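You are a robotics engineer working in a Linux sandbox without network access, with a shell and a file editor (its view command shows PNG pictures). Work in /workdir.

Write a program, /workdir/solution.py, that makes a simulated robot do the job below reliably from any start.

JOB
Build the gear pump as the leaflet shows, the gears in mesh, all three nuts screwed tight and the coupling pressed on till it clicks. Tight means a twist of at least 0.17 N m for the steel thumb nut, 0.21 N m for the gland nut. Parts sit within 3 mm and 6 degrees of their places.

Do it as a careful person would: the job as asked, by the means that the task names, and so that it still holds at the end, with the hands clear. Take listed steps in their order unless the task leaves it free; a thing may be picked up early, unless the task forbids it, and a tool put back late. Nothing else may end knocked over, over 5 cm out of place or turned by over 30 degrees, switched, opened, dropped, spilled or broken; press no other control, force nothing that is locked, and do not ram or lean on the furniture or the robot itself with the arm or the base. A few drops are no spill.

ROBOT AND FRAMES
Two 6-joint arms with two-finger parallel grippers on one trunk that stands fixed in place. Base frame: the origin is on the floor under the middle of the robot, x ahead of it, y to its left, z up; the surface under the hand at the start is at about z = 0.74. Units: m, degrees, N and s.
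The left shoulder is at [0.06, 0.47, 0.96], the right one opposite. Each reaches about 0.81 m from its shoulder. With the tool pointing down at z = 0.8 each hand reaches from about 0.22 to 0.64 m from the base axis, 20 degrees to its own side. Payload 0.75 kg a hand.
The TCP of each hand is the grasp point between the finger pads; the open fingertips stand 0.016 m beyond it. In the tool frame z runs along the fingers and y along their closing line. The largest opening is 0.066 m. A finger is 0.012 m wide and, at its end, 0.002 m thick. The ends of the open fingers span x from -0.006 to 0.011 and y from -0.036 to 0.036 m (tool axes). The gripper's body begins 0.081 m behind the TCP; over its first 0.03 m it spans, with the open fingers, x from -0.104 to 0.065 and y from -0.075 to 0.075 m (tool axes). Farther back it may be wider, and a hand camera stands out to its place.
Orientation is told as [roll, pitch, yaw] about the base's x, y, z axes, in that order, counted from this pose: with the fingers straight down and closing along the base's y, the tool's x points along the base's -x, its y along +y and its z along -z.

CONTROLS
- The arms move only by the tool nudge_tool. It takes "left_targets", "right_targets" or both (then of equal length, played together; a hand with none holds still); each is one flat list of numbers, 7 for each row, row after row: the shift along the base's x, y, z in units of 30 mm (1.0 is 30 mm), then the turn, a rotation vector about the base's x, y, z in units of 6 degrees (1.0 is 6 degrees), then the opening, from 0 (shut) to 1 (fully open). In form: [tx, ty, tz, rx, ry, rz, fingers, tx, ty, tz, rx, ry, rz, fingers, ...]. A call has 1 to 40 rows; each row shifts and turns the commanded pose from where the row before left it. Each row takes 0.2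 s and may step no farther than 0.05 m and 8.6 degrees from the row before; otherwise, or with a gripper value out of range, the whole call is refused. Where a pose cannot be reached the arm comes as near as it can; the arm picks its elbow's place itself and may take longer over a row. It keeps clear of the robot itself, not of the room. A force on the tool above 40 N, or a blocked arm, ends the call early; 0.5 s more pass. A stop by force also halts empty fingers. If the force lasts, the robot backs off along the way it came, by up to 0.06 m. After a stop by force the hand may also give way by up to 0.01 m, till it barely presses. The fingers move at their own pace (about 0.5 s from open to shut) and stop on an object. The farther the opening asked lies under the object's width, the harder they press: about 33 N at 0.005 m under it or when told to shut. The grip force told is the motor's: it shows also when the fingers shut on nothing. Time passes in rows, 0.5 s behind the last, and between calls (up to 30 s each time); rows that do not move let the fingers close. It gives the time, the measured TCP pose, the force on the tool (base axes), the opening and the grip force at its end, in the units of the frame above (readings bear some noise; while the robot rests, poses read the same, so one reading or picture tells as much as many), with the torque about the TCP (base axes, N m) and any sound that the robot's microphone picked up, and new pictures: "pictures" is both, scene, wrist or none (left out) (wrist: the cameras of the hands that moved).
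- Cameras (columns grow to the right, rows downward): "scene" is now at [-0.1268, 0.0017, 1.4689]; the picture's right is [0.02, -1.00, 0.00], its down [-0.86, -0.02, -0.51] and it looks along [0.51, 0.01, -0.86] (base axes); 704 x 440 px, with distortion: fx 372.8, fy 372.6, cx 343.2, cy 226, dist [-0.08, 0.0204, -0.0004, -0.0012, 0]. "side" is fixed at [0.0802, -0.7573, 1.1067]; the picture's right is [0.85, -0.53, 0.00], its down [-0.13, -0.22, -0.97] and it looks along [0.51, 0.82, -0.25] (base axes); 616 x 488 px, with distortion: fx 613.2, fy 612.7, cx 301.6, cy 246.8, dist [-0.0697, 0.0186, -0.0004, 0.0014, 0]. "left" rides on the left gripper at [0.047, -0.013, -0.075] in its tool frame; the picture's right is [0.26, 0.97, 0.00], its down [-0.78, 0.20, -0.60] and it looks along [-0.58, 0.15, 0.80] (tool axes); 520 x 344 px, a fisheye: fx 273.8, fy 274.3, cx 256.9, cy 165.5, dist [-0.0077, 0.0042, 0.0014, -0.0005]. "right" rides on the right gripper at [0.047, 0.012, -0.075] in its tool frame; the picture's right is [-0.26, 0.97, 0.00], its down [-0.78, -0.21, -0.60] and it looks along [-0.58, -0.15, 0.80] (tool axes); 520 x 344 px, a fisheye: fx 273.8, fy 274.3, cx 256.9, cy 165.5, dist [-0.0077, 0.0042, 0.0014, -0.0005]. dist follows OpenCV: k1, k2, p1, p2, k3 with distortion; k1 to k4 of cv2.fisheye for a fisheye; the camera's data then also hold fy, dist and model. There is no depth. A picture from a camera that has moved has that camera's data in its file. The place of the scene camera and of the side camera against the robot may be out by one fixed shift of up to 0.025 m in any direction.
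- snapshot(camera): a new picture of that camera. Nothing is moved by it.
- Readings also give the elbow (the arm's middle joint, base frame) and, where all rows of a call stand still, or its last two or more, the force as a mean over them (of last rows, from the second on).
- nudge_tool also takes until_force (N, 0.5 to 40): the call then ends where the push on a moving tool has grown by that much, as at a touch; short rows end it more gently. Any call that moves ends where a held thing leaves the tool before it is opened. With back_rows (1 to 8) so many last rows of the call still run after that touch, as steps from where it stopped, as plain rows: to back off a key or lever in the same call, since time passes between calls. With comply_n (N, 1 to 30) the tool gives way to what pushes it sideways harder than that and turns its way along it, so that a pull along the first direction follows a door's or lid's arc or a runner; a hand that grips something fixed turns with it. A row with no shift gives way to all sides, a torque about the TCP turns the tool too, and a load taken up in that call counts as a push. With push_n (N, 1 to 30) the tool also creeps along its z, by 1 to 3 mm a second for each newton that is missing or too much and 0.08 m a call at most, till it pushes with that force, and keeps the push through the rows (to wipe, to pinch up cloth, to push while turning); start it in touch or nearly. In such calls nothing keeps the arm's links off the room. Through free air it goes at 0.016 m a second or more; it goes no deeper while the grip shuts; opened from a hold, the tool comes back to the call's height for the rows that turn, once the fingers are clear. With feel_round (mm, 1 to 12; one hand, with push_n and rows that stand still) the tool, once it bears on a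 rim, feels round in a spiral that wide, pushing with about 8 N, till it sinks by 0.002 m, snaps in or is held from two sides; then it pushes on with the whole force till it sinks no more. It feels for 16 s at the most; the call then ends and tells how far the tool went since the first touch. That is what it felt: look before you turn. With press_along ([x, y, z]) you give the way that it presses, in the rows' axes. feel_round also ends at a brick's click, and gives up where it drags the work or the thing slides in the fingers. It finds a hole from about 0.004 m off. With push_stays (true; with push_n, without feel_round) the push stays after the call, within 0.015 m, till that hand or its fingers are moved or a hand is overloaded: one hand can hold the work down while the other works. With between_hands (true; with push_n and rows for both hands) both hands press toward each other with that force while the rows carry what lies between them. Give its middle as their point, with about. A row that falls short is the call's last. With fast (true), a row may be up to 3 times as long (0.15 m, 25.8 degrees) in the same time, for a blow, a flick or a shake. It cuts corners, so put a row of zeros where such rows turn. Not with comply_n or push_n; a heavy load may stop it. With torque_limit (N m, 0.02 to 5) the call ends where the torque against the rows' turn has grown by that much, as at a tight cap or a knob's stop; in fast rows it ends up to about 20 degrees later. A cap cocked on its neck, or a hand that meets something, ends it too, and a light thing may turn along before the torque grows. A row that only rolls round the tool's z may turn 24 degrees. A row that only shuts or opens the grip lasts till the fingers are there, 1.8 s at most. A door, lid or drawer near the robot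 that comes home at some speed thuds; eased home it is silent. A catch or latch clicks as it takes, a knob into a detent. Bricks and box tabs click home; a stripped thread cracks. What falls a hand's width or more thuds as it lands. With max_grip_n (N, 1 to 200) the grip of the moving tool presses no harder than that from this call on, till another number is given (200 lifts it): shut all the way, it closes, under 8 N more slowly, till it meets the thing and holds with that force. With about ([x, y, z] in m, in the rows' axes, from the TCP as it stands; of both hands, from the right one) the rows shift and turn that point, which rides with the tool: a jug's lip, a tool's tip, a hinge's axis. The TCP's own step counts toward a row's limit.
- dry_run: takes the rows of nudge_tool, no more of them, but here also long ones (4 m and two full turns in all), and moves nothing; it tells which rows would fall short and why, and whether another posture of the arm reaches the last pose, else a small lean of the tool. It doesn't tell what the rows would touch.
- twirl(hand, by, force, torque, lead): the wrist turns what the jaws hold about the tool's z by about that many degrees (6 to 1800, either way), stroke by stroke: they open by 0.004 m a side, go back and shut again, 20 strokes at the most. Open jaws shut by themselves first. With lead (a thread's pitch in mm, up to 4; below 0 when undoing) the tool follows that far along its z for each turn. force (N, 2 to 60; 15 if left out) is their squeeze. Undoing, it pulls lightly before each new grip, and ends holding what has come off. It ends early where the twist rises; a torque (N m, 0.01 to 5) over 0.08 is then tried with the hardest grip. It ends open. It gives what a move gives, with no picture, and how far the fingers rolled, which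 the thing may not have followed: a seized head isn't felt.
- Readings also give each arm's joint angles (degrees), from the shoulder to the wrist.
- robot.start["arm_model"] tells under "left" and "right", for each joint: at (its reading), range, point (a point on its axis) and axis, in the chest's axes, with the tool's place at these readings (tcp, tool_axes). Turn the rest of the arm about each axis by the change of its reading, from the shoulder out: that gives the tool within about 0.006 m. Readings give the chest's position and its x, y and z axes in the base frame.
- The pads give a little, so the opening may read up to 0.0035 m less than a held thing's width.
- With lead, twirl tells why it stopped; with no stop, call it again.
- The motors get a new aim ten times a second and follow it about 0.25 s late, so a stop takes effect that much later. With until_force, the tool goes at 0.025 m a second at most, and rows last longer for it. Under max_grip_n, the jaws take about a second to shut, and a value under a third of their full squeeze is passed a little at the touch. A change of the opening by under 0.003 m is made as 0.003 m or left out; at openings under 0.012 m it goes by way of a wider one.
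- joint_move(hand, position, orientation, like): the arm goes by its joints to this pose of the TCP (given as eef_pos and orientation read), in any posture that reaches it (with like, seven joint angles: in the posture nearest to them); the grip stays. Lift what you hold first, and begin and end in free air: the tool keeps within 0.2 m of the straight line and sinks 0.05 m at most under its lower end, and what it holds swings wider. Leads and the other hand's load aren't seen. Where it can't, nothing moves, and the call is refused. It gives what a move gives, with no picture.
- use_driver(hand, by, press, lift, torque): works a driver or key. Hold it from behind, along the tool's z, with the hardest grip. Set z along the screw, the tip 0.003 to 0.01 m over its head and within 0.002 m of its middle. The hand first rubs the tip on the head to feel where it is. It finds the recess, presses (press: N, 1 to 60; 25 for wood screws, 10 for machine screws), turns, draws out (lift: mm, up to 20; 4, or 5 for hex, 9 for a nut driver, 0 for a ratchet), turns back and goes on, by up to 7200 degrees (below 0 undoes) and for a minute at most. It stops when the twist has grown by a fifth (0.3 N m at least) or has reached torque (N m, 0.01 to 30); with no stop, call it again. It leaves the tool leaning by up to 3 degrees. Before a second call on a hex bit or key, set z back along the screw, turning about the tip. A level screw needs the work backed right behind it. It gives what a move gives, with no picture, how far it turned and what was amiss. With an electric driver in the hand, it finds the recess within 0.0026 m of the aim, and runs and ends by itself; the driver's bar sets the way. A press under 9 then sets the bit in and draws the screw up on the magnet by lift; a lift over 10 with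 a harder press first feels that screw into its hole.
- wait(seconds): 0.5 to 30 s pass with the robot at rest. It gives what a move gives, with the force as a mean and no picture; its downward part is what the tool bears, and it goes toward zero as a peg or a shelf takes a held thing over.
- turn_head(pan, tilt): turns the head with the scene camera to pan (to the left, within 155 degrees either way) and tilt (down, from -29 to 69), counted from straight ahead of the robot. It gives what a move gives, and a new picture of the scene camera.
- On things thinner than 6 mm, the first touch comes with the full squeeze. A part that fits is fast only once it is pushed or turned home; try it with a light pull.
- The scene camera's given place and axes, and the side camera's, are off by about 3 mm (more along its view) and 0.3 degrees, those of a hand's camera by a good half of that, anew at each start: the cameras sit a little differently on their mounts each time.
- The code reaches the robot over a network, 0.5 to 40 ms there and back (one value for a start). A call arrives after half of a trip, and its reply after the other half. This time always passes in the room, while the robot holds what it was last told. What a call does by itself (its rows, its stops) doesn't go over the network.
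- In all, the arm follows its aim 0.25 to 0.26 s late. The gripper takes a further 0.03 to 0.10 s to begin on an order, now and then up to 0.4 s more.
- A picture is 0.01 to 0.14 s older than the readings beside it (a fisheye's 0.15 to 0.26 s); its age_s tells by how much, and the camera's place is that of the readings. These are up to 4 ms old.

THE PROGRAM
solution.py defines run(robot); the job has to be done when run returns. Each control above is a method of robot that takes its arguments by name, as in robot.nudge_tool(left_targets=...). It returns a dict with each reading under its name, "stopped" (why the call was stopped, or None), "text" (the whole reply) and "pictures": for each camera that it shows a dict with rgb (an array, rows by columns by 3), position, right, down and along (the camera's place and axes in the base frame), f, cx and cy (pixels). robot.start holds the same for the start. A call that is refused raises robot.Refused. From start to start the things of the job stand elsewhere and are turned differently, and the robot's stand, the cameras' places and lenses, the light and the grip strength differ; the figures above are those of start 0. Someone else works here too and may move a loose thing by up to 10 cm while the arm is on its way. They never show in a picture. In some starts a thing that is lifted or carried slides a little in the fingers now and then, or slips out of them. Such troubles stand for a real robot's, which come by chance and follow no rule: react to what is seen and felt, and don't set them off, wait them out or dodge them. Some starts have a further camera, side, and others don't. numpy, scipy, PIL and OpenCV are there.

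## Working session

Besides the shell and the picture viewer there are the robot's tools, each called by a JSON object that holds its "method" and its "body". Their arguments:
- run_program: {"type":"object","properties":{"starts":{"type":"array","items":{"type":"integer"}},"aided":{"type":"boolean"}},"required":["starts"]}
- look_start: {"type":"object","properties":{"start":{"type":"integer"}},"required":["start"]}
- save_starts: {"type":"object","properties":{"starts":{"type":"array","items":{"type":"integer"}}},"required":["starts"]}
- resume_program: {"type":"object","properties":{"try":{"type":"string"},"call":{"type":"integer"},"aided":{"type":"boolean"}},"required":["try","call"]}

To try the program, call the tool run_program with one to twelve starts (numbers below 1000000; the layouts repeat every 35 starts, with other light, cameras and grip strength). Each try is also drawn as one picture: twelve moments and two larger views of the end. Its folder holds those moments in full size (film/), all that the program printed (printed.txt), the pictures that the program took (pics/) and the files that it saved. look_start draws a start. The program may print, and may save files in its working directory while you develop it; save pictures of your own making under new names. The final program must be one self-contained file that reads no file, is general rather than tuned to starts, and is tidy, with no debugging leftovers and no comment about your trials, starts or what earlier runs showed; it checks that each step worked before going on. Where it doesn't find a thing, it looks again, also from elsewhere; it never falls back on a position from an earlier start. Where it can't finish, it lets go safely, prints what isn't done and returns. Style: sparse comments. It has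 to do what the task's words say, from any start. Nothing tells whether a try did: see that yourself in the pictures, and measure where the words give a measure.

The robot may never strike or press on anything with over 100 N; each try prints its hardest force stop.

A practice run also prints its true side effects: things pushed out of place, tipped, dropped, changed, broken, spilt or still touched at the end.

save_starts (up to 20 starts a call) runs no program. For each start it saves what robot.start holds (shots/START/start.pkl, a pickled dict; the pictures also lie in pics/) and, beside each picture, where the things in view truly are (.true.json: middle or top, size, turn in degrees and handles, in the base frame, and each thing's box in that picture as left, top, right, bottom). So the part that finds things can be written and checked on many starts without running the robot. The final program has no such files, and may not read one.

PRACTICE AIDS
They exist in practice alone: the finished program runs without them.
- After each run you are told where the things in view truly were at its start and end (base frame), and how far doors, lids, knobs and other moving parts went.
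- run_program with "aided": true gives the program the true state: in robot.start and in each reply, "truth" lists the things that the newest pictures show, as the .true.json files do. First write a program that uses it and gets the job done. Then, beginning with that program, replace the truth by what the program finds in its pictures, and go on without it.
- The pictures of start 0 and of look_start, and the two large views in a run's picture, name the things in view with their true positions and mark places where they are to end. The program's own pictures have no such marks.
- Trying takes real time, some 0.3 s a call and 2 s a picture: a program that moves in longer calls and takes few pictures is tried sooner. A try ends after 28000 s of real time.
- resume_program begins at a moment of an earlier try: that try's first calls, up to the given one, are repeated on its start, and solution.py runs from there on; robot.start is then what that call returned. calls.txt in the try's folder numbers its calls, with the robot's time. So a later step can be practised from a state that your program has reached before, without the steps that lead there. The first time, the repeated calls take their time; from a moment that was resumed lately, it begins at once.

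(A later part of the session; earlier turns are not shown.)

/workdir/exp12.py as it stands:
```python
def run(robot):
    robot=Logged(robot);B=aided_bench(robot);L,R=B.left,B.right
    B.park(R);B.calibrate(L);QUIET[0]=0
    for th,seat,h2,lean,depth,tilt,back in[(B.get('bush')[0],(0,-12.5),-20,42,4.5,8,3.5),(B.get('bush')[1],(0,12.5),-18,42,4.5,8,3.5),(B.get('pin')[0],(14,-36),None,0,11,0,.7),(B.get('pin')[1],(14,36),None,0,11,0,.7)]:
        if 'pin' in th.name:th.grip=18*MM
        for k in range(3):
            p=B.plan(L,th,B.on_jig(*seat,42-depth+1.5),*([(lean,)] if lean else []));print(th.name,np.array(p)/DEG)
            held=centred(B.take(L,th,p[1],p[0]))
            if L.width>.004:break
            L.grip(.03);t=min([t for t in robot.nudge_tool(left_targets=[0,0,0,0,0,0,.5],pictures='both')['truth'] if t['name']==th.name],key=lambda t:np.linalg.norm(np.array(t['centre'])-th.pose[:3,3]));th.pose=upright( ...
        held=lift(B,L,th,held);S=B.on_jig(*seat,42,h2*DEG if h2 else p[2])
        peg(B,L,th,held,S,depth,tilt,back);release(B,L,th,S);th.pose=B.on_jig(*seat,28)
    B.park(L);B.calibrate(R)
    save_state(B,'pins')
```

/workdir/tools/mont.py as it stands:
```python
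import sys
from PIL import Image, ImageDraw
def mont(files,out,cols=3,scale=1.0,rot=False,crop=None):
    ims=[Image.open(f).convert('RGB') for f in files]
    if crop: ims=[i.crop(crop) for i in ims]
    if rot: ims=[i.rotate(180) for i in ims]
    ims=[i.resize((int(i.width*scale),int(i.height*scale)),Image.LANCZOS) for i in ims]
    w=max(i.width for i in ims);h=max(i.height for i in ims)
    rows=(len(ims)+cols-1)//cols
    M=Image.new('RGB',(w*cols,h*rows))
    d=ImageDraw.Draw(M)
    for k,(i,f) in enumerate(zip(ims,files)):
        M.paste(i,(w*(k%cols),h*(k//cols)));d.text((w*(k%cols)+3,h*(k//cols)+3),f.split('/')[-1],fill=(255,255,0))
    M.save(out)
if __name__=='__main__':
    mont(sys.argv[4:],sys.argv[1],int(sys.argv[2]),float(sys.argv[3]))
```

```bash
cd /workdir; d=$(ls -d runs/024*); cat $d/log.txt; ls $d/dbg; python3 tools/mont.py pics/m.png 3 0.62 $d/dbg/00[2-9].jpg $d/dbg/010.jpg
```

```text
1.3298439331957899 1.841140308615841 1.9652544166166144
   fit gear case [-0.68 -1.11 -0.95 -0.02  0.04  0.21] 0.81 247 pic 1
   fit gear case [ 1.35 -0.24  0.43 -0.03 -0.05 -0.19] 0.91 309 pic 2
   fit gear case [ 0.24  0.17  0.43  0.   -0.09 -0.1 ] 0.9 378 pic 3
  down     #160 t231 [1.25 0.18 1.91] [ 0.42 -0.18 -0.08] F [-5. -4.  6.] w 57.7 0.0
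   fit gear case [-0.06  0.22 -0.06  0.   -0.09  0.01] 0.81 317 pic 4
   TRUE gear case [ -81. -207.    8.] yaw -93.0 tilt 0 z [ 0. 16.]
  shut     #162 t234 [ 4.18 -0.92  2.81] [ 0.76 -0.44 -0.73] F [-2. -3.  6.] w 40.9 33.1
   fit gear case [-0.4   0.06 -0.02  0.03  0.01  2.22] 0.81 332 pic 5
   TRUE gear case [ -82. -207.    8.] yaw -91.0 tilt 0 z [ 0. 16.]
  up       #164 t236 [-1.38 -3.31 -5.15] [-0.36  0.64 -2.26] F [  8.   6. -14.] w 40.9 32.7
  up       #165 t238 [ -4.56  -5.1  -14.09] [-1.42  1.52 -1.49] F [  8.   5. -14.] w 40.9 32.9
   fit gear case [ 0.38 -0.87  0.22  0.04 -0.35 -0.12] 0.77 315 pic 6
   TRUE gear case [ -90. -213.   50.] yaw -89.0 tilt 3 z [38. 61.]
  hover    #170 t245 [-2.89 -0.94 -8.31] [-0.85  0.71  0.8 ] F [ 3.  4. -2.] w 40.6 31.8
   fit jig [ 0.78 -0.1  -0.03  0.04  0.06 -0.22] 0.88 117 pic 7
   fit gear case [ 0.05  0.14 -0.39 -0.1  -0.23 -0.07] 0.79 328 pic 8
own [-3.81 -0.83  2.23 -0.75  0.29  0.66]
   TRUE gear case [-4. -1. 89.] yaw -89.0 tilt 1 z [80. 98.]
gap -0.03647569328048901 0.23840025188120156
   fit jig [ 0.77 -0.15  0.06  0.03 -0.17  0.05] 0.78 171 pic 9
   fit gear case [-0.93  0.04 -1.11  2.85  0.24 -0.91] 0.16 38 pic 10
other [-3.81 -0.83  2.23 -0.75  0.29  0.66]
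STATE case call 176
001.jpg
002.jpg
003.jpg
004.jpg
005.jpg
006.jpg
007.jpg
008.jpg
009.jpg
010.jpg
```

View /workdir/pics/m.png

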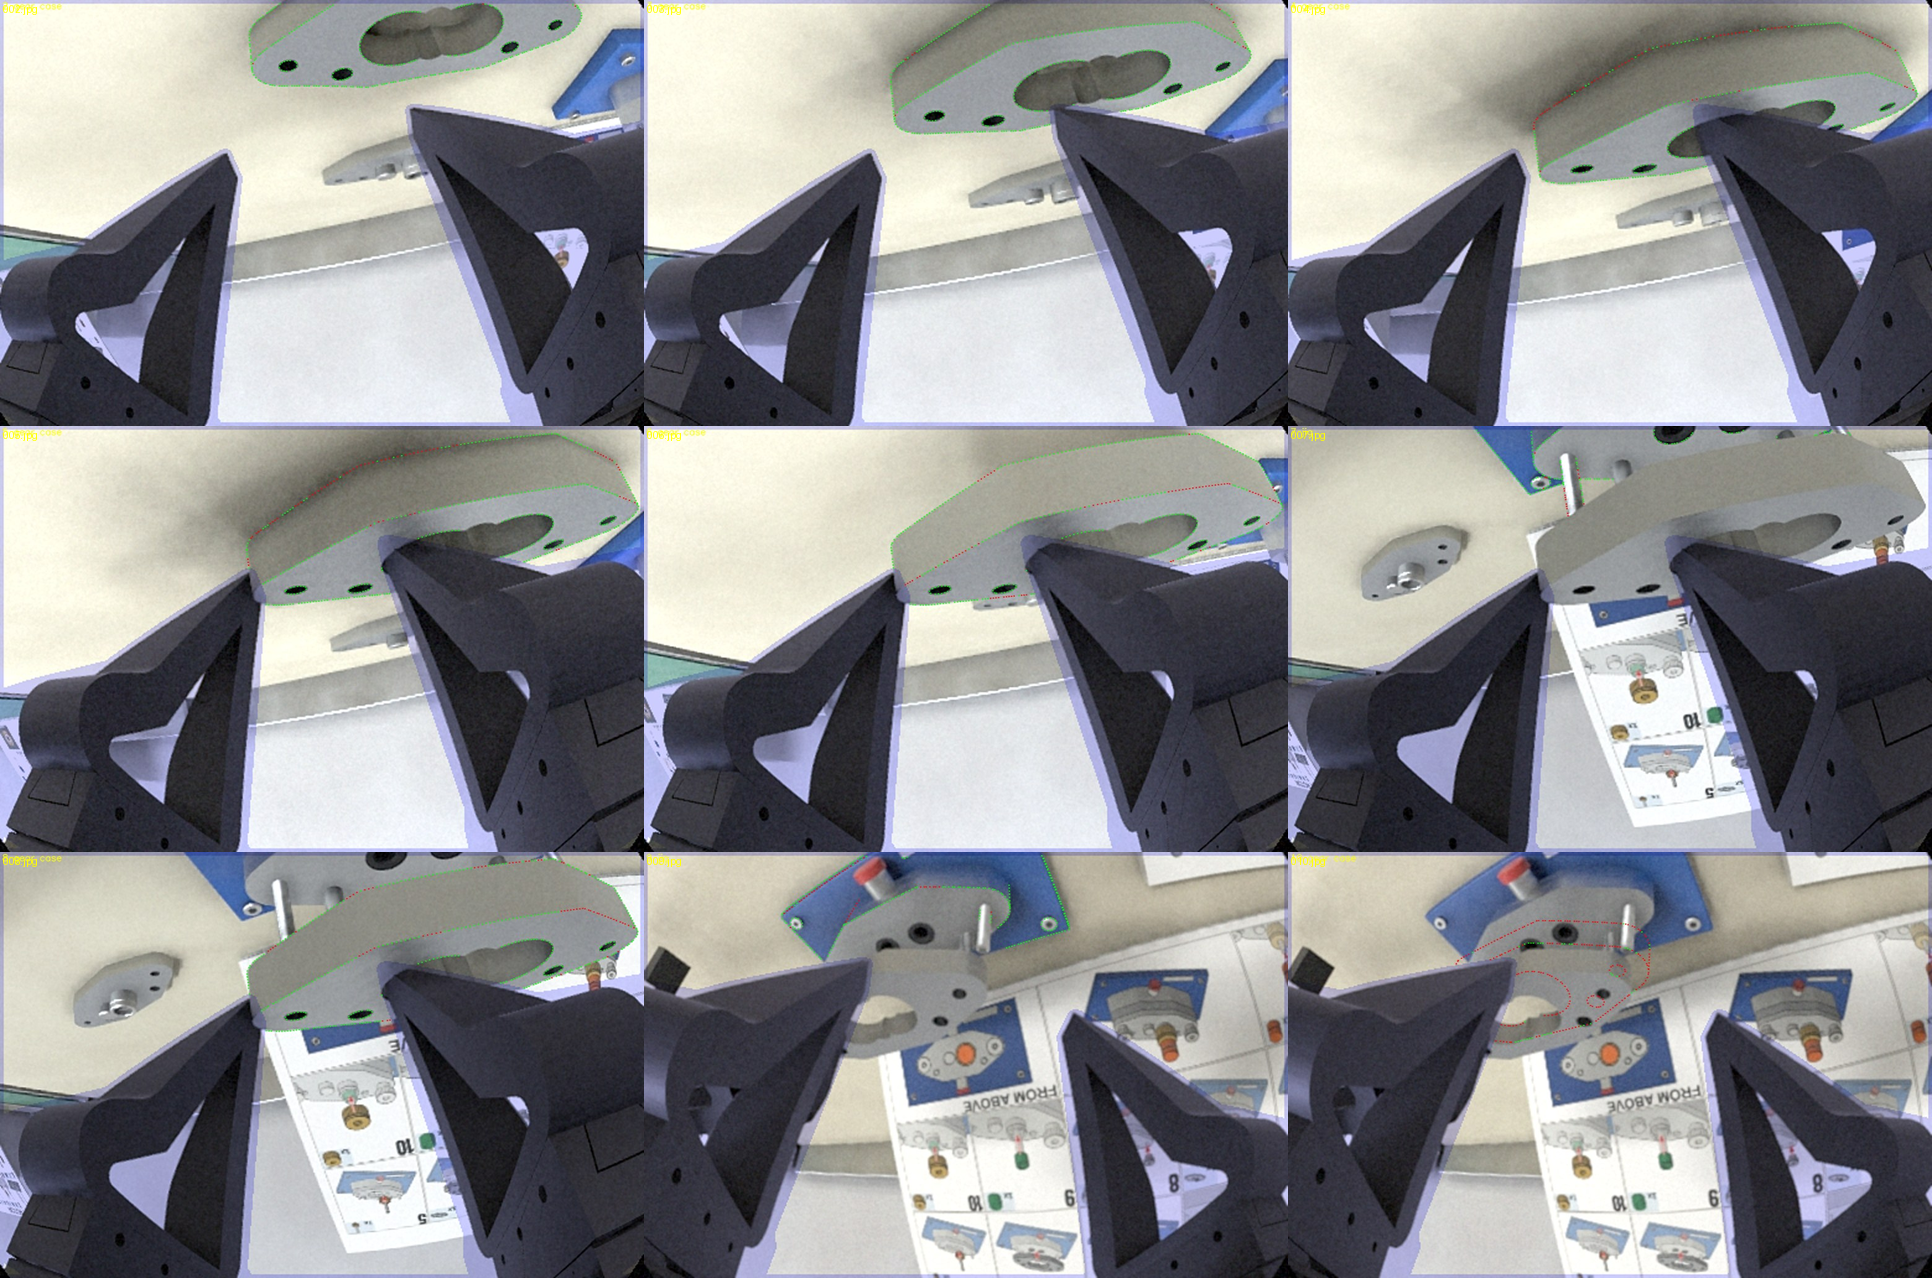

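```bash
cd /workdir && ls && wc -l src/*.py tools/*.py lib1.py exp12.py exp13.py
```

```text
__pycache__
blob.py
exp1.py
exp10.py
exp11.py
exp12.py
exp13.py
exp2.py
exp3.py
exp4.py
exp5.py
exp6.py
exp7.py
exp8.py
exp9.py
lib1.py
mk.sh
pics
runs
shots
solution.py
src
start0
tools
   84 src/a_geom.py
  251 src/b_vision.py
  104 src/c_models.py
  106 src/d_chain.py
  149 src/e_arm.py
   60 src/f_plan.py
  128 src/g_work.py
   38 tools/ba.py
    2 tools/blob.py
   29 tools/cal.py
   38 tools/cam.py
   55 tools/dev.py
  102 tools/devhead.py
   26 tools/err0.py
   34 tools/err1.py
   24 tools/explib.py
   72 tools/fing.py
   12 tools/fr0.py
   14 tools/fr1.py
   41 tools/fr2.py
   14 tools/fr3.py
   16 tools/fr4.py
   49 tools/fr5.py
   18 tools/fr6.py
   18 tools/fused.py
   39 tools/jig0.py
   16 tools/jig1.py
   19 tools/jig2.py
   31 tools/kin.py
   35 tools/mock.py
   16 tools/mont.py
   20 tools/mount.py
   15 tools/parts0.py
   74 tools/parts1.py
   28 tools/pl0.py
   17 tools/plot.py
   23 lib1.py
   14 exp12.py
   21 exp13.py
 1852 total
```

```bash
cd /workdir && cat src/a_geom.py src/b_vision.py src/c_models.py
```

```text
"""Builds the gear pump with two soft arms, steering each hand by its own camera."""
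import cv2
import numpy as np
from scipy import ndimage
from scipy.spatial import ConvexHull
from scipy.spatial.transform import Rotation

MM = 1e-3
DEG = np.pi / 180
DOWN = np.diag([-1.0, 1.0, -1.0])
UP = np.array([0.0, 0.0, 1.0])


# ---------------------------------------------------------------- geometry

def rot(vector):
    return cv2.Rodrigues(np.asarray(vector, float))[0]


def rotvec(matrix):
    return Rotation.from_matrix(matrix).as_rotvec()


def frame(p=(0, 0, 0), R=np.eye(3)):
    T = np.eye(4)
    T[:3, :3], T[:3, 3] = R, p
    return T


def inv(T):
    return frame(-T[:3, :3].T @ T[:3, 3], T[:3, :3].T)


def apply(T, points):
    return np.asarray(points) @ T[:3, :3].T + T[:3, 3]


def step(v):
    return frame(v[:3], rot(v[3:]))


def unstep(T):
    return np.r_[T[:3, 3], rotvec(T[:3, :3])]


def adjoint(T):
    """Carries a small step in frame T over to T's parent frame."""
    R = T[:3, :3]
    return np.block([[R, np.cross(T[:3, 3], R.T).T], [np.zeros((3, 3)), R]])


def upright(p, yaw=0.0):
    return frame(p, rot(UP * yaw))


def shifted(T, d):
    return frame(T[:3, 3] + d, T[:3, :3])


def yaw_of(T):
    return np.arctan2(T[1, 0] - T[0, 1], T[0, 0] + T[1, 1])


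def tilt_of(T):
    return np.arccos(np.clip(T[2, 2], -1, 1))


def wrap(angle, period=2 * np.pi):
    return (angle + period / 2) % period - period / 2


def unit(v):
    return v / (np.linalg.norm(v, axis=-1, keepdims=True) + 1e-12)


def spread(*sigma):
    """Covariance of a pose from its sigmas: three in mm, three in degrees."""
    return np.diag((np.array(sigma, float) * np.repeat([MM, DEG], 3)) ** 2)


def leaning(p, heading, lean):
    """Tool pose with level jaws, its fingers leaning from straight down toward heading."""
    return frame(p, rot(UP * heading) @ rot([0, -lean, 0]) @ DOWN)


# ---------------------------------------------------------------- pictures

class View:
    """One picture with its lens model."""

    def __init__(self, picture):
        self.rgb = np.asarray(picture["rgb"], np.float32)
        self.focal = np.array([picture["f"], picture.get("fy", picture["f"])])
        self.centre = np.array([picture["cx"], picture["cy"]])
        self.dist = np.r_[np.asarray(picture.get("dist", []), float), np.zeros(5)]
        self.fisheye = picture.get("model") == "fisheye"
        u, _, v = np.linalg.svd(np.array([picture[k] for k in ("right", "down", "along")], float).T)
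        self.pose = frame(picture["position"], u @ v)
        self.free = np.zeros(self.rgb.shape[:2], np.uint8)
        self.free[3:-3, 3:-3] = 1
        soft = np.sqrt(cv2.GaussianBlur(self.rgb, (0, 0), 0.7) + 8)
        soft *= 10 / np.percentile(soft, 75, axis=(0, 1))
        self.dx = cv2.Scharr(soft.astype(np.float32), -1, 1, 0) / 32
        self.dy = cv2.Scharr(soft.astype(np.float32), -1, 0, 1) / 32
        self.noise = float(np.median(np.abs(self.dx))) * 1.5 + 0.005

    def project(self, X):
        d = self.dist
        if self.fisheye:
            r = np.hypot(X[..., 0], X[..., 1]) + 1e-12
            a = np.arctan2(r, X[..., 2])
            xy = X[..., :2] * (a * np.polyval([*d[3::-1], 1], a * a) / r)[..., None]
        else:
            xy = X[..., :2] / np.maximum(X[..., 2:], 1e-3)
            xy = xy + self._radial(xy)
        return xy * self.focal + self.centre

    def _radial(self, xy):
        d, x, y = self.dist, xy[..., 0], xy[..., 1]
        r2 = np.minimum(x * x + y * y, 3.0)
        k = r2 * (d[0] + r2 * (d[1] + r2 * d[4]))
        return np.stack([x * k + 2 * d[2] * x * y + d[3] * (r2 + 2 * x * x),
                         y * k + 2 * d[3] * x * y + d[2] * (r2 + 2 * y * y)], -1)

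    def rays(self, uv):
        bent = (np.asarray(uv, float) - self.centre) / self.focal
        if self.fisheye:
            r = np.linalg.norm(bent, axis=-1, keepdims=True) + 1e-12
            a = r
            for _ in range(5):
                a = r / np.polyval([*self.dist[3::-1], 1], a * a)
            return np.concatenate([bent / r * np.sin(a), np.cos(a)], -1)
        xy = bent
        for _ in range(10):
            xy = bent - self._radial(xy)
        return unit(np.concatenate([xy, np.ones_like(xy[..., :1])], -1))

    def pixels(self, points):
        return self.project(apply(inv(self.pose), points))

    def on_level(self, uv, z):
        ray = self.rays(uv) @ self.pose[:3, :3].T
        return self.pose[:3, 3] + ray * (z - self.pose[2, 3]) / np.minimum(ray[..., 2:], -1e-3)

    def sample(self, image, uv, mode=cv2.INTER_LINEAR):
        uv = np.asarray(uv, np.float32)
        flat = uv.reshape(-1, uv.shape[-2], 2) if uv.ndim > 2 else uv[None]
        out = cv2.remap(image, flat[..., 0], flat[..., 1], mode)
        return out.reshape(uv.shape[:-1] + image.shape[2:])

    def is_free(self, uv):
        return self.sample(self.free, uv, cv2.INTER_NEAREST) > 0

    def cover(self, X, margin=3):
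        """Marks the picture of the convex hull of X (camera axes) as hidden."""
        i, j = np.triu_indices(len(X), 1)
        t = np.linspace(0, 1, 7)[:, None, None]
        X = (X[i] * t + X[j] * (1 - t)).reshape(-1, 3)
        hull = cv2.convexHull(np.round(self.project(X[X[:, 2] > 0])).astype(np.int32))
        cv2.fillConvexPoly(self.free, hull, 0)
        cv2.polylines(self.free, [hull], True, 0, 2 * margin)

    def contrast(self, uv, normal, sign):
        """Edge strength across normal; sign says whether the far side is brighter (0: either)."""
        g = (self.sample(self.dx, uv, cv2.INTER_CUBIC) * normal[..., :1]
             + self.sample(self.dy, uv, cv2.INTER_CUBIC) * normal[..., 1:])
        return np.where(g.sum(-1) * sign < 0, 0, np.linalg.norm(g, axis=-1)) * self.is_free(uv)


# ---------------------------------------------------------------- shapes and their fit

def circle(x, y, r, n=40):
    a = np.arange(n) * 2 * np.pi / n
    return np.stack([x + r * np.cos(a), y + r * np.sin(a)], 1)


class Shape:
    """Edges and convex blocks of a thing, given in mm; outlines run anticlockwise."""

    def __init__(self):
        self.edges = np.zeros((0, 8))
        self.blocks = []
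        self.cloud = np.zeros((0, 3))

    def line(self, points, sign=0, weight=1.0, closed=True, gap=1.0):
        points = np.asarray(points, float)
        if closed:
            points = np.vstack([points, points[:1]])
        along = np.r_[0, np.cumsum(np.linalg.norm(np.diff(points, axis=0), axis=1))]
        n = max(3, int(along[-1] / gap))
        s = (np.arange(n) + 0.5) * along[-1] / n
        k = np.searchsorted(along, s) - 1
        tangent = unit(points[k + 1] - points[k])
        at = points[k] + tangent * (s - along[k])[:, None]
        self.edges = np.vstack([self.edges, np.c_[at * MM, tangent, np.full(n, sign), np.full(n, weight)]])
        return self

    def rim(self, outline, z, sign=0, weight=1.0):
        return self.line(np.c_[outline, np.full(len(outline), z)], sign, weight)

    def block(self, outline, z0, z1, top=1.0, foot=1.0, side=1.0):
        for z, weight in ((z1, top), (z0, foot)):
            if weight:
                self.rim(outline, z, weight=weight)
        outline = outline * MM
        run = np.roll(outline, -1, 0) - outline
        normal = unit(np.c_[run[:, 1], -run[:, 0]])
        planes = np.vstack([np.c_[normal, np.zeros(len(run)), (normal * outline).sum(1)],
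                            [0, 0, 1, z1 * MM], [0, 0, -1, -z0 * MM]])
        self.blocks.append((outline, planes, z0 * MM, z1 * MM, side))
        grid = np.mgrid[tuple(slice(a, b, 4 * MM) for a, b in zip(outline.min(0), outline.max(0)))].reshape(2, -1).T
        top = grid[(grid @ normal.T < planes[:-2, 3]).all(1)]
        wall = np.vstack([p + np.outer(np.arange(0, 1, min(1, 3 * MM / np.linalg.norm(d))), d) for p, d in zip(outline, run)])
        wall = wall[::max(1, int(2 * MM * len(wall) / np.linalg.norm(run, axis=1).sum()))]
        self.cloud = np.vstack([self.cloud, np.c_[top, np.full(len(top), z1 * MM)]]
                               + [np.c_[wall, np.full(len(wall), z * MM)] for z in np.arange(z1, z0, -4.0)])
        return self

    def outline_from(self, eye):
        """All edges, with the blocks' upright silhouettes as they are seen from eye."""
        rows = [self.edges]
        for outline, planes, z0, z1, side in self.blocks:
            facing = planes[:-2, :3] @ eye > planes[:-2, 3]
            for k in np.nonzero(facing != np.roll(facing, 1))[0] if side else ():
                z = np.arange(z0 + MM, z1 - 0.9 * MM, MM)
                rows.append(np.array([[*outline[k], h, 0, 0, 1, 0, side] for h in z]).reshape(-1, 8))
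        return np.vstack(rows)

    def hides(self, eye, points):
        hidden = np.zeros(len(points), bool)
        for _, planes, *_ in self.blocks:
            start = planes[:, :3] @ eye - planes[:, 3] + 0.15 * MM
            rate = (points - eye) @ planes[:, :3].T
            t = -start / np.where(np.abs(rate) < 1e-12, 1e-12, rate)
            enter = np.where(rate < 0, t, 0).max(1)
            hidden |= enter < np.minimum(np.where(rate >= 0, t, 1).min(1), 1)
        return hidden


class Outline:
    """The visible edge points of some placed shapes, in the frame that is being fitted."""

    def __init__(self, view, T, things, screens=(), spacing=2.5):
        eye = inv(T)[:3, 3]
        rows = []
        for shape, place in things:
            e = shape.outline_from(apply(inv(place), eye))
            rows.append(np.c_[apply(place, e[:, :3]), e[:, 3:6] @ place[:3, :3].T, e[:, 6:]])
        e = np.vstack(rows)
        X = apply(T, e[:, :3])
        uv = view.project(X)
        run = view.project(apply(T, e[:, :3] + e[:, 3:6] * MM)) - uv
        length = np.linalg.norm(run, axis=1)
        keep = view.is_free(uv) & (X[:, 2] > 0.01)
        keep &= np.diff(np.floor(np.cumsum(np.minimum(length / spacing, 1))), prepend=0) > 0
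        for shape, place in [*things, *screens]:
            k = np.nonzero(keep)[0]
            keep[k] = ~shape.hides(apply(inv(place), eye), apply(inv(place), e[k, :3]))
        self.points, self.sign, self.weight = e[keep, :3], e[keep, 6], e[keep, 7]
        self.uv, self.tangent = uv[keep], unit(run[keep])
        self.normal = np.c_[-self.tangent[:, 1], self.tangent[:, 0]]

    def __len__(self):
        return len(self.points)

    def slopes(self, view, T):
        """Picture motion of each point for a small step of the frame."""
        moved = [view.project(apply(T @ step(d), self.points)) for d in np.eye(6) * 1e-5]
        return (np.stack(moved, -1) - self.uv[..., None]) / 1e-5

    def match(self, view, reach):
        """Offset along the normal to the likeliest edge within reach pixels, and its quality."""
        s = np.arange(-reach - 1, reach + 1.01, 0.5)
        uv = self.uv[:, None] + s[:, None] * self.normal[:, None]
        g = np.mean([view.contrast(uv + t * self.tangent[:, None], self.normal[:, None], self.sign[:, None])
                     for t in (-1.0, 0.0, 1.0)], 0)
        a, b, c = g[:, :-2], g[:, 1:-1], g[:, 2:]
        quality = b * b / (b * b + (5 * view.noise) ** 2) * ((b > a) & (b >= c) & (np.minimum(a, c) > 0))
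        k = (quality * b ** 0.3 * np.exp(-(s[1:-1] / reach) ** 2)).argmax(1)
        i = np.arange(len(k))
        a, b, c = a[i, k], b[i, k], c[i, k]
        return s[1:-1][k] + 0.25 * (a - c) / np.minimum(a - 2 * b + c, -1e-9), quality[i, k]

    def shifts(self, view, reach, count):
        """The picture shifts at which the outline lies best on edges."""
        s = np.arange(-reach, reach + 0.1, 1.0)
        grid = np.stack(np.meshgrid(s, s), -1).reshape(-1, 2)
        k = np.unique(np.linspace(0, len(self) - 1, 250).astype(int))
        g = view.contrast(self.uv[k, None] + grid, self.normal[k, None], self.sign[k, None])
        score = (self.weight[k] @ (g / (g + 8 * view.noise))).reshape(len(s), len(s))
        score = cv2.GaussianBlur(score, (0, 0), 0.8)
        peaks = np.nonzero((score == ndimage.maximum_filter(score, 5)).ravel())[0]
        return grid[peaks[np.argsort(-score.ravel()[peaks])[:count]]]


class Fit:
    """A fitted pose; info is what the picture tells of it, support the share of edges found."""

    def __init__(self, pose, info=np.zeros((6, 6)), support=0.0, count=0.0, strain=0.0):
        self.pose, self.info, self.support, self.count, self.strain = pose, info, support, count, strain


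def fit(view, guess, cov, things, screens=(), search=0, tries=3, reach=4.0):
    """Fits the pose (world axes) of placed shapes; cov is the doubt about guess in its own axes."""
    T0 = inv(view.pose) @ guess
    prior = np.linalg.inv(cov + np.eye(6) * 1e-12)

    def outline(T):
        back = inv(view.pose @ T)
        return Outline(view, T, things, [(shape, back @ place) for shape, place in screens])

    def settle(T):
        for r in (reach, reach, (reach + 2) / 2, 2.0, 1.5, 1.5):
            o = outline(T)
            if len(o) < 8:
                return Fit(guess)
            offset, quality = o.match(view, r)
            J = np.einsum("ni,nij->nj", o.normal, o.slopes(view, T))
            off, d = unstep(inv(T0) @ T), np.zeros(6)
            for width in (r, r / 2, r / 3, r / 3):
                w = o.weight * quality / (1 + ((offset - J @ d) / width) ** 2) ** 2
                info = (J.T * w) @ J / 0.8 ** 2
                d = np.linalg.solve(info + prior, (J.T * w) @ offset / 0.8 ** 2 - prior @ off)
            T = T @ step(d)
        found = (o.weight * quality) @ (np.abs(offset - J @ d) < 0.8)
        return Fit(view.pose @ T, info, found / o.weight.sum(), found, (off + d) @ prior @ (off + d))

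    starts = [T0]
    o = outline(T0)
    if search and len(o) >= 8:
        J = o.slopes(view, T0).reshape(-1, 6)
        gain = np.linalg.solve(J.T @ J * 10 / len(o) + prior, J.T * 10 / len(o))
        starts += [T0 @ step(gain @ np.tile(s, len(o))) for s in o.shifts(view, search, tries)]
    return max((settle(T) for T in starts), key=lambda f: f.count * f.support - 0.5 * f.strain)



# ---------------------------------------------------------------- the things, in mm

def rectangle(x0, x1, y0, y1):
    return np.array([[x0, y0], [x1, y0], [x1, y1], [x0, y1]], float)


def lozenge(extra=0.0):
    half, flat, end, radius = 28 + extra, 26.95, 54.0, 13 + extra
    d = np.array([half, flat - end])
    a = np.arctan2(d[1], d[0]) + np.arccos(radius / np.linalg.norm(d))
    t = np.linspace(a, np.pi - a, 14)
    side = np.vstack([[half, flat], np.c_[radius * np.cos(t), end + radius * np.sin(t)], [-half, flat]])
    return np.vstack([side, -side])


BORE, DOWEL, STUD = (0.0, 12.5), (14.0, 36.0), (0.0, 54.0)
BODY_TOP, STUD_TOP, CASE_TOP, COVER_TOP = 42.0, 78.6, 58.0, 68.0
HERE = np.eye(4)


def jig_shape():
    s = Shape().block(rectangle(-51.64, 51.64, -91.59, 91.59), 1.2, 10.9, top=0.6)
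    s.rim(rectangle(-48.71, -37.99, 16.28, 67.36), 10.9, -1, 0.5)
    s.block(lozenge(0.14), 10.9, BODY_TOP, foot=0, side=0.3).block(rectangle(-52, 52, -8, 8), 17, 33, 0, 0, 0)
    for b in (-1, 1):
        for a in (-1, 1):
            s.rim(circle(a * 40, b * 80, 5.11), 15.3, -1, 0.5)
        s.rim(circle(0, b * BORE[1], 7.86), BODY_TOP, 1, 1.5)
        s.rim(circle(DOWEL[0], b * DOWEL[1], 3.56), BODY_TOP, 1, 1.5)
        s.block(circle(0, b * STUD[1], 3, 24), BODY_TOP, STUD_TOP, top=0.3, foot=0, side=0.3)
    return s


def plate_shape(height):
    s = Shape().block(lozenge(), 0, height, foot=0.5, side=0.3)
    for b in (-1, 1):
        s.rim(circle(0, b * STUD[1], 3.25), height, 1, 2).rim(circle(DOWEL[0], b * DOWEL[1], 4.0), height, 1, 2)
    return s


def case_shape():
    s, a = plate_shape(16), np.linspace(-0.45, np.pi + 0.45, 30)
    for b in (-1, 1):
        s.line(np.c_[b * 15.35 * np.cos(a), b * (BORE[1] + 15.35 * np.sin(a)), np.full(30, 16)], 0, 0.7, False)
    return s


def cover_shape():
    s = plate_shape(9.8).block(circle(0, -BORE[1], 7.5), 9.8, 18.9, foot=0.2, side=0.2)
    return s.block(circle(0, BORE[1], 11.0), 9.8, 23.2, foot=0.2, side=0.2).rim(circle(0, BORE[1], 7.85), 23.2, 1, 0.7)


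def gear_shape(length):
    s = Shape().block(circle(0, 0, 9.4, 10), 11, 26, 0, 0, 0)
    for k in range(10):
        tooth = np.array([[9.4, -1.8], [12, -1.7], [14.9, -0.3], [14.9, 0.3], [12, 1.7], [9.4, 1.8]])
        tooth = tooth @ rot(UP * k * np.pi / 5)[:2, :2].T
        s.block(tooth, 11, 26, 0, 0, 0.7)
        for z in (11, 26):
            s.line(np.c_[tooth, np.full(6, z)], 0, 0.7, False)
    s.block(circle(0, 0, 4, 24), 1, 11, 0, 0.5, 0.5)
    return s.block(circle(0, 0, 4, 24), 26, length - 1, 0, 0, 0.5).rim(circle(0, 0, 2.85), length, 0, 0.5)


JIG, CASE, COVER, DRIVE, IDLER = jig_shape(), case_shape(), cover_shape(), gear_shape(82), gear_shape(43.5)
RACK = Shape().block(rectangle(-20.2, 20.2, -105.5, 105.5), 0, 15.2, foot=0.3, side=0.3)
BUSH = Shape().block(circle(0, 0, 7.74), 1.1, 13.6).rim(circle(0, 0, 3.95), 13.5, 1, 0.3)
SEAL = Shape().block(circle(0, 0, 7.26), 0.5, 14).rim(circle(0, 0, 4.1), 14, 1, 0.7)
PIN = Shape().block(circle(0, 0, 3.9, 24), 1, 36, 0, 0.5, 1).rim(circle(0, 0, 2.6), 37, 0, 0.5)
NUT = Shape().block(circle(0, 0, 11), 10, 19.6, 0, 0.4, 0.3).block(circle(0, 0, 7.5), 0, 10, 0, 0.4, 0.3)
NUT.rim(circle(0, 0, 10.45), 20).rim(circle(0, 0, 3.1), 19.7, 1, 1.5)
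GLAND = Shape().block(circle(0, 0, 14.9), 0, 19.5, top=0).rim(circle(0, 0, 14.54), 20).rim(circle(0, 0, 4.5), 19.6, 1)
COUPLING = Shape().block(circle(0, 0, 12.2), 0, 24)
COUPLING.rim(circle(0, 0, 12.2), 14.47, -1, 0.5).rim(circle(0, 0, 12.2), 12.25, 1, 0.5)

FINGER_EDGES = [[(8.72, 2.28, 15.92), (16.08, 17.07, -20), 0.12, 0.9], [(-0.94, 0, 15.78), (8.57, 0.09, 15.83), 0.2, 0.8],
                [(-13.59, 3.4, -20), (-0.93, 0, 15.78), 0.0, 0.9]]
FINGER_HULLS = [np.array([[8.7, 0, 16], [8.7, 2.3, 16], [-0.9, 0, 16], [-0.9, 2.3, 16],
                          [22, 29, -48], [22, 5, -48], [-28, 7, -60], [-28, 30, -60]]),
                np.array([[x, y, z] for y in (5, 33)
                          for x, z in ((20, -43), (27, -45), (31, -52), (29, -60), (25, -72), (-24, -72), (-28, -55))])]


def finger_shape(width):
    s = Shape()
    for side in (-1, 1):
        for a, b, t0, t1 in FINGER_EDGES:
            ends = np.array([np.add(a, t * np.subtract(b, a)) for t in (t0, t1)])
            s.line(((ends + [0, width / MM / 2, 0]) * [1, side, 1])[::side], -1, closed=False, gap=0.5)
    return s


def finger_hulls(width):
    return [(hull * MM + [0, width / 2, 0]) * [1, side, 1] for hull in FINGER_HULLS for side in (-1, 1)]


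def box(xs, ys, zs):
    return np.array([[x, y, z] for x in xs for y in ys for z in zs]) * MM


HAND_HULLS = [box((-104, 65), (-75, 75), (-81, -150)), box((35, 60), (-25, 25), (-65, -90))]
TIP = np.array([8.7, 0.0, 16.0]) * MM
```

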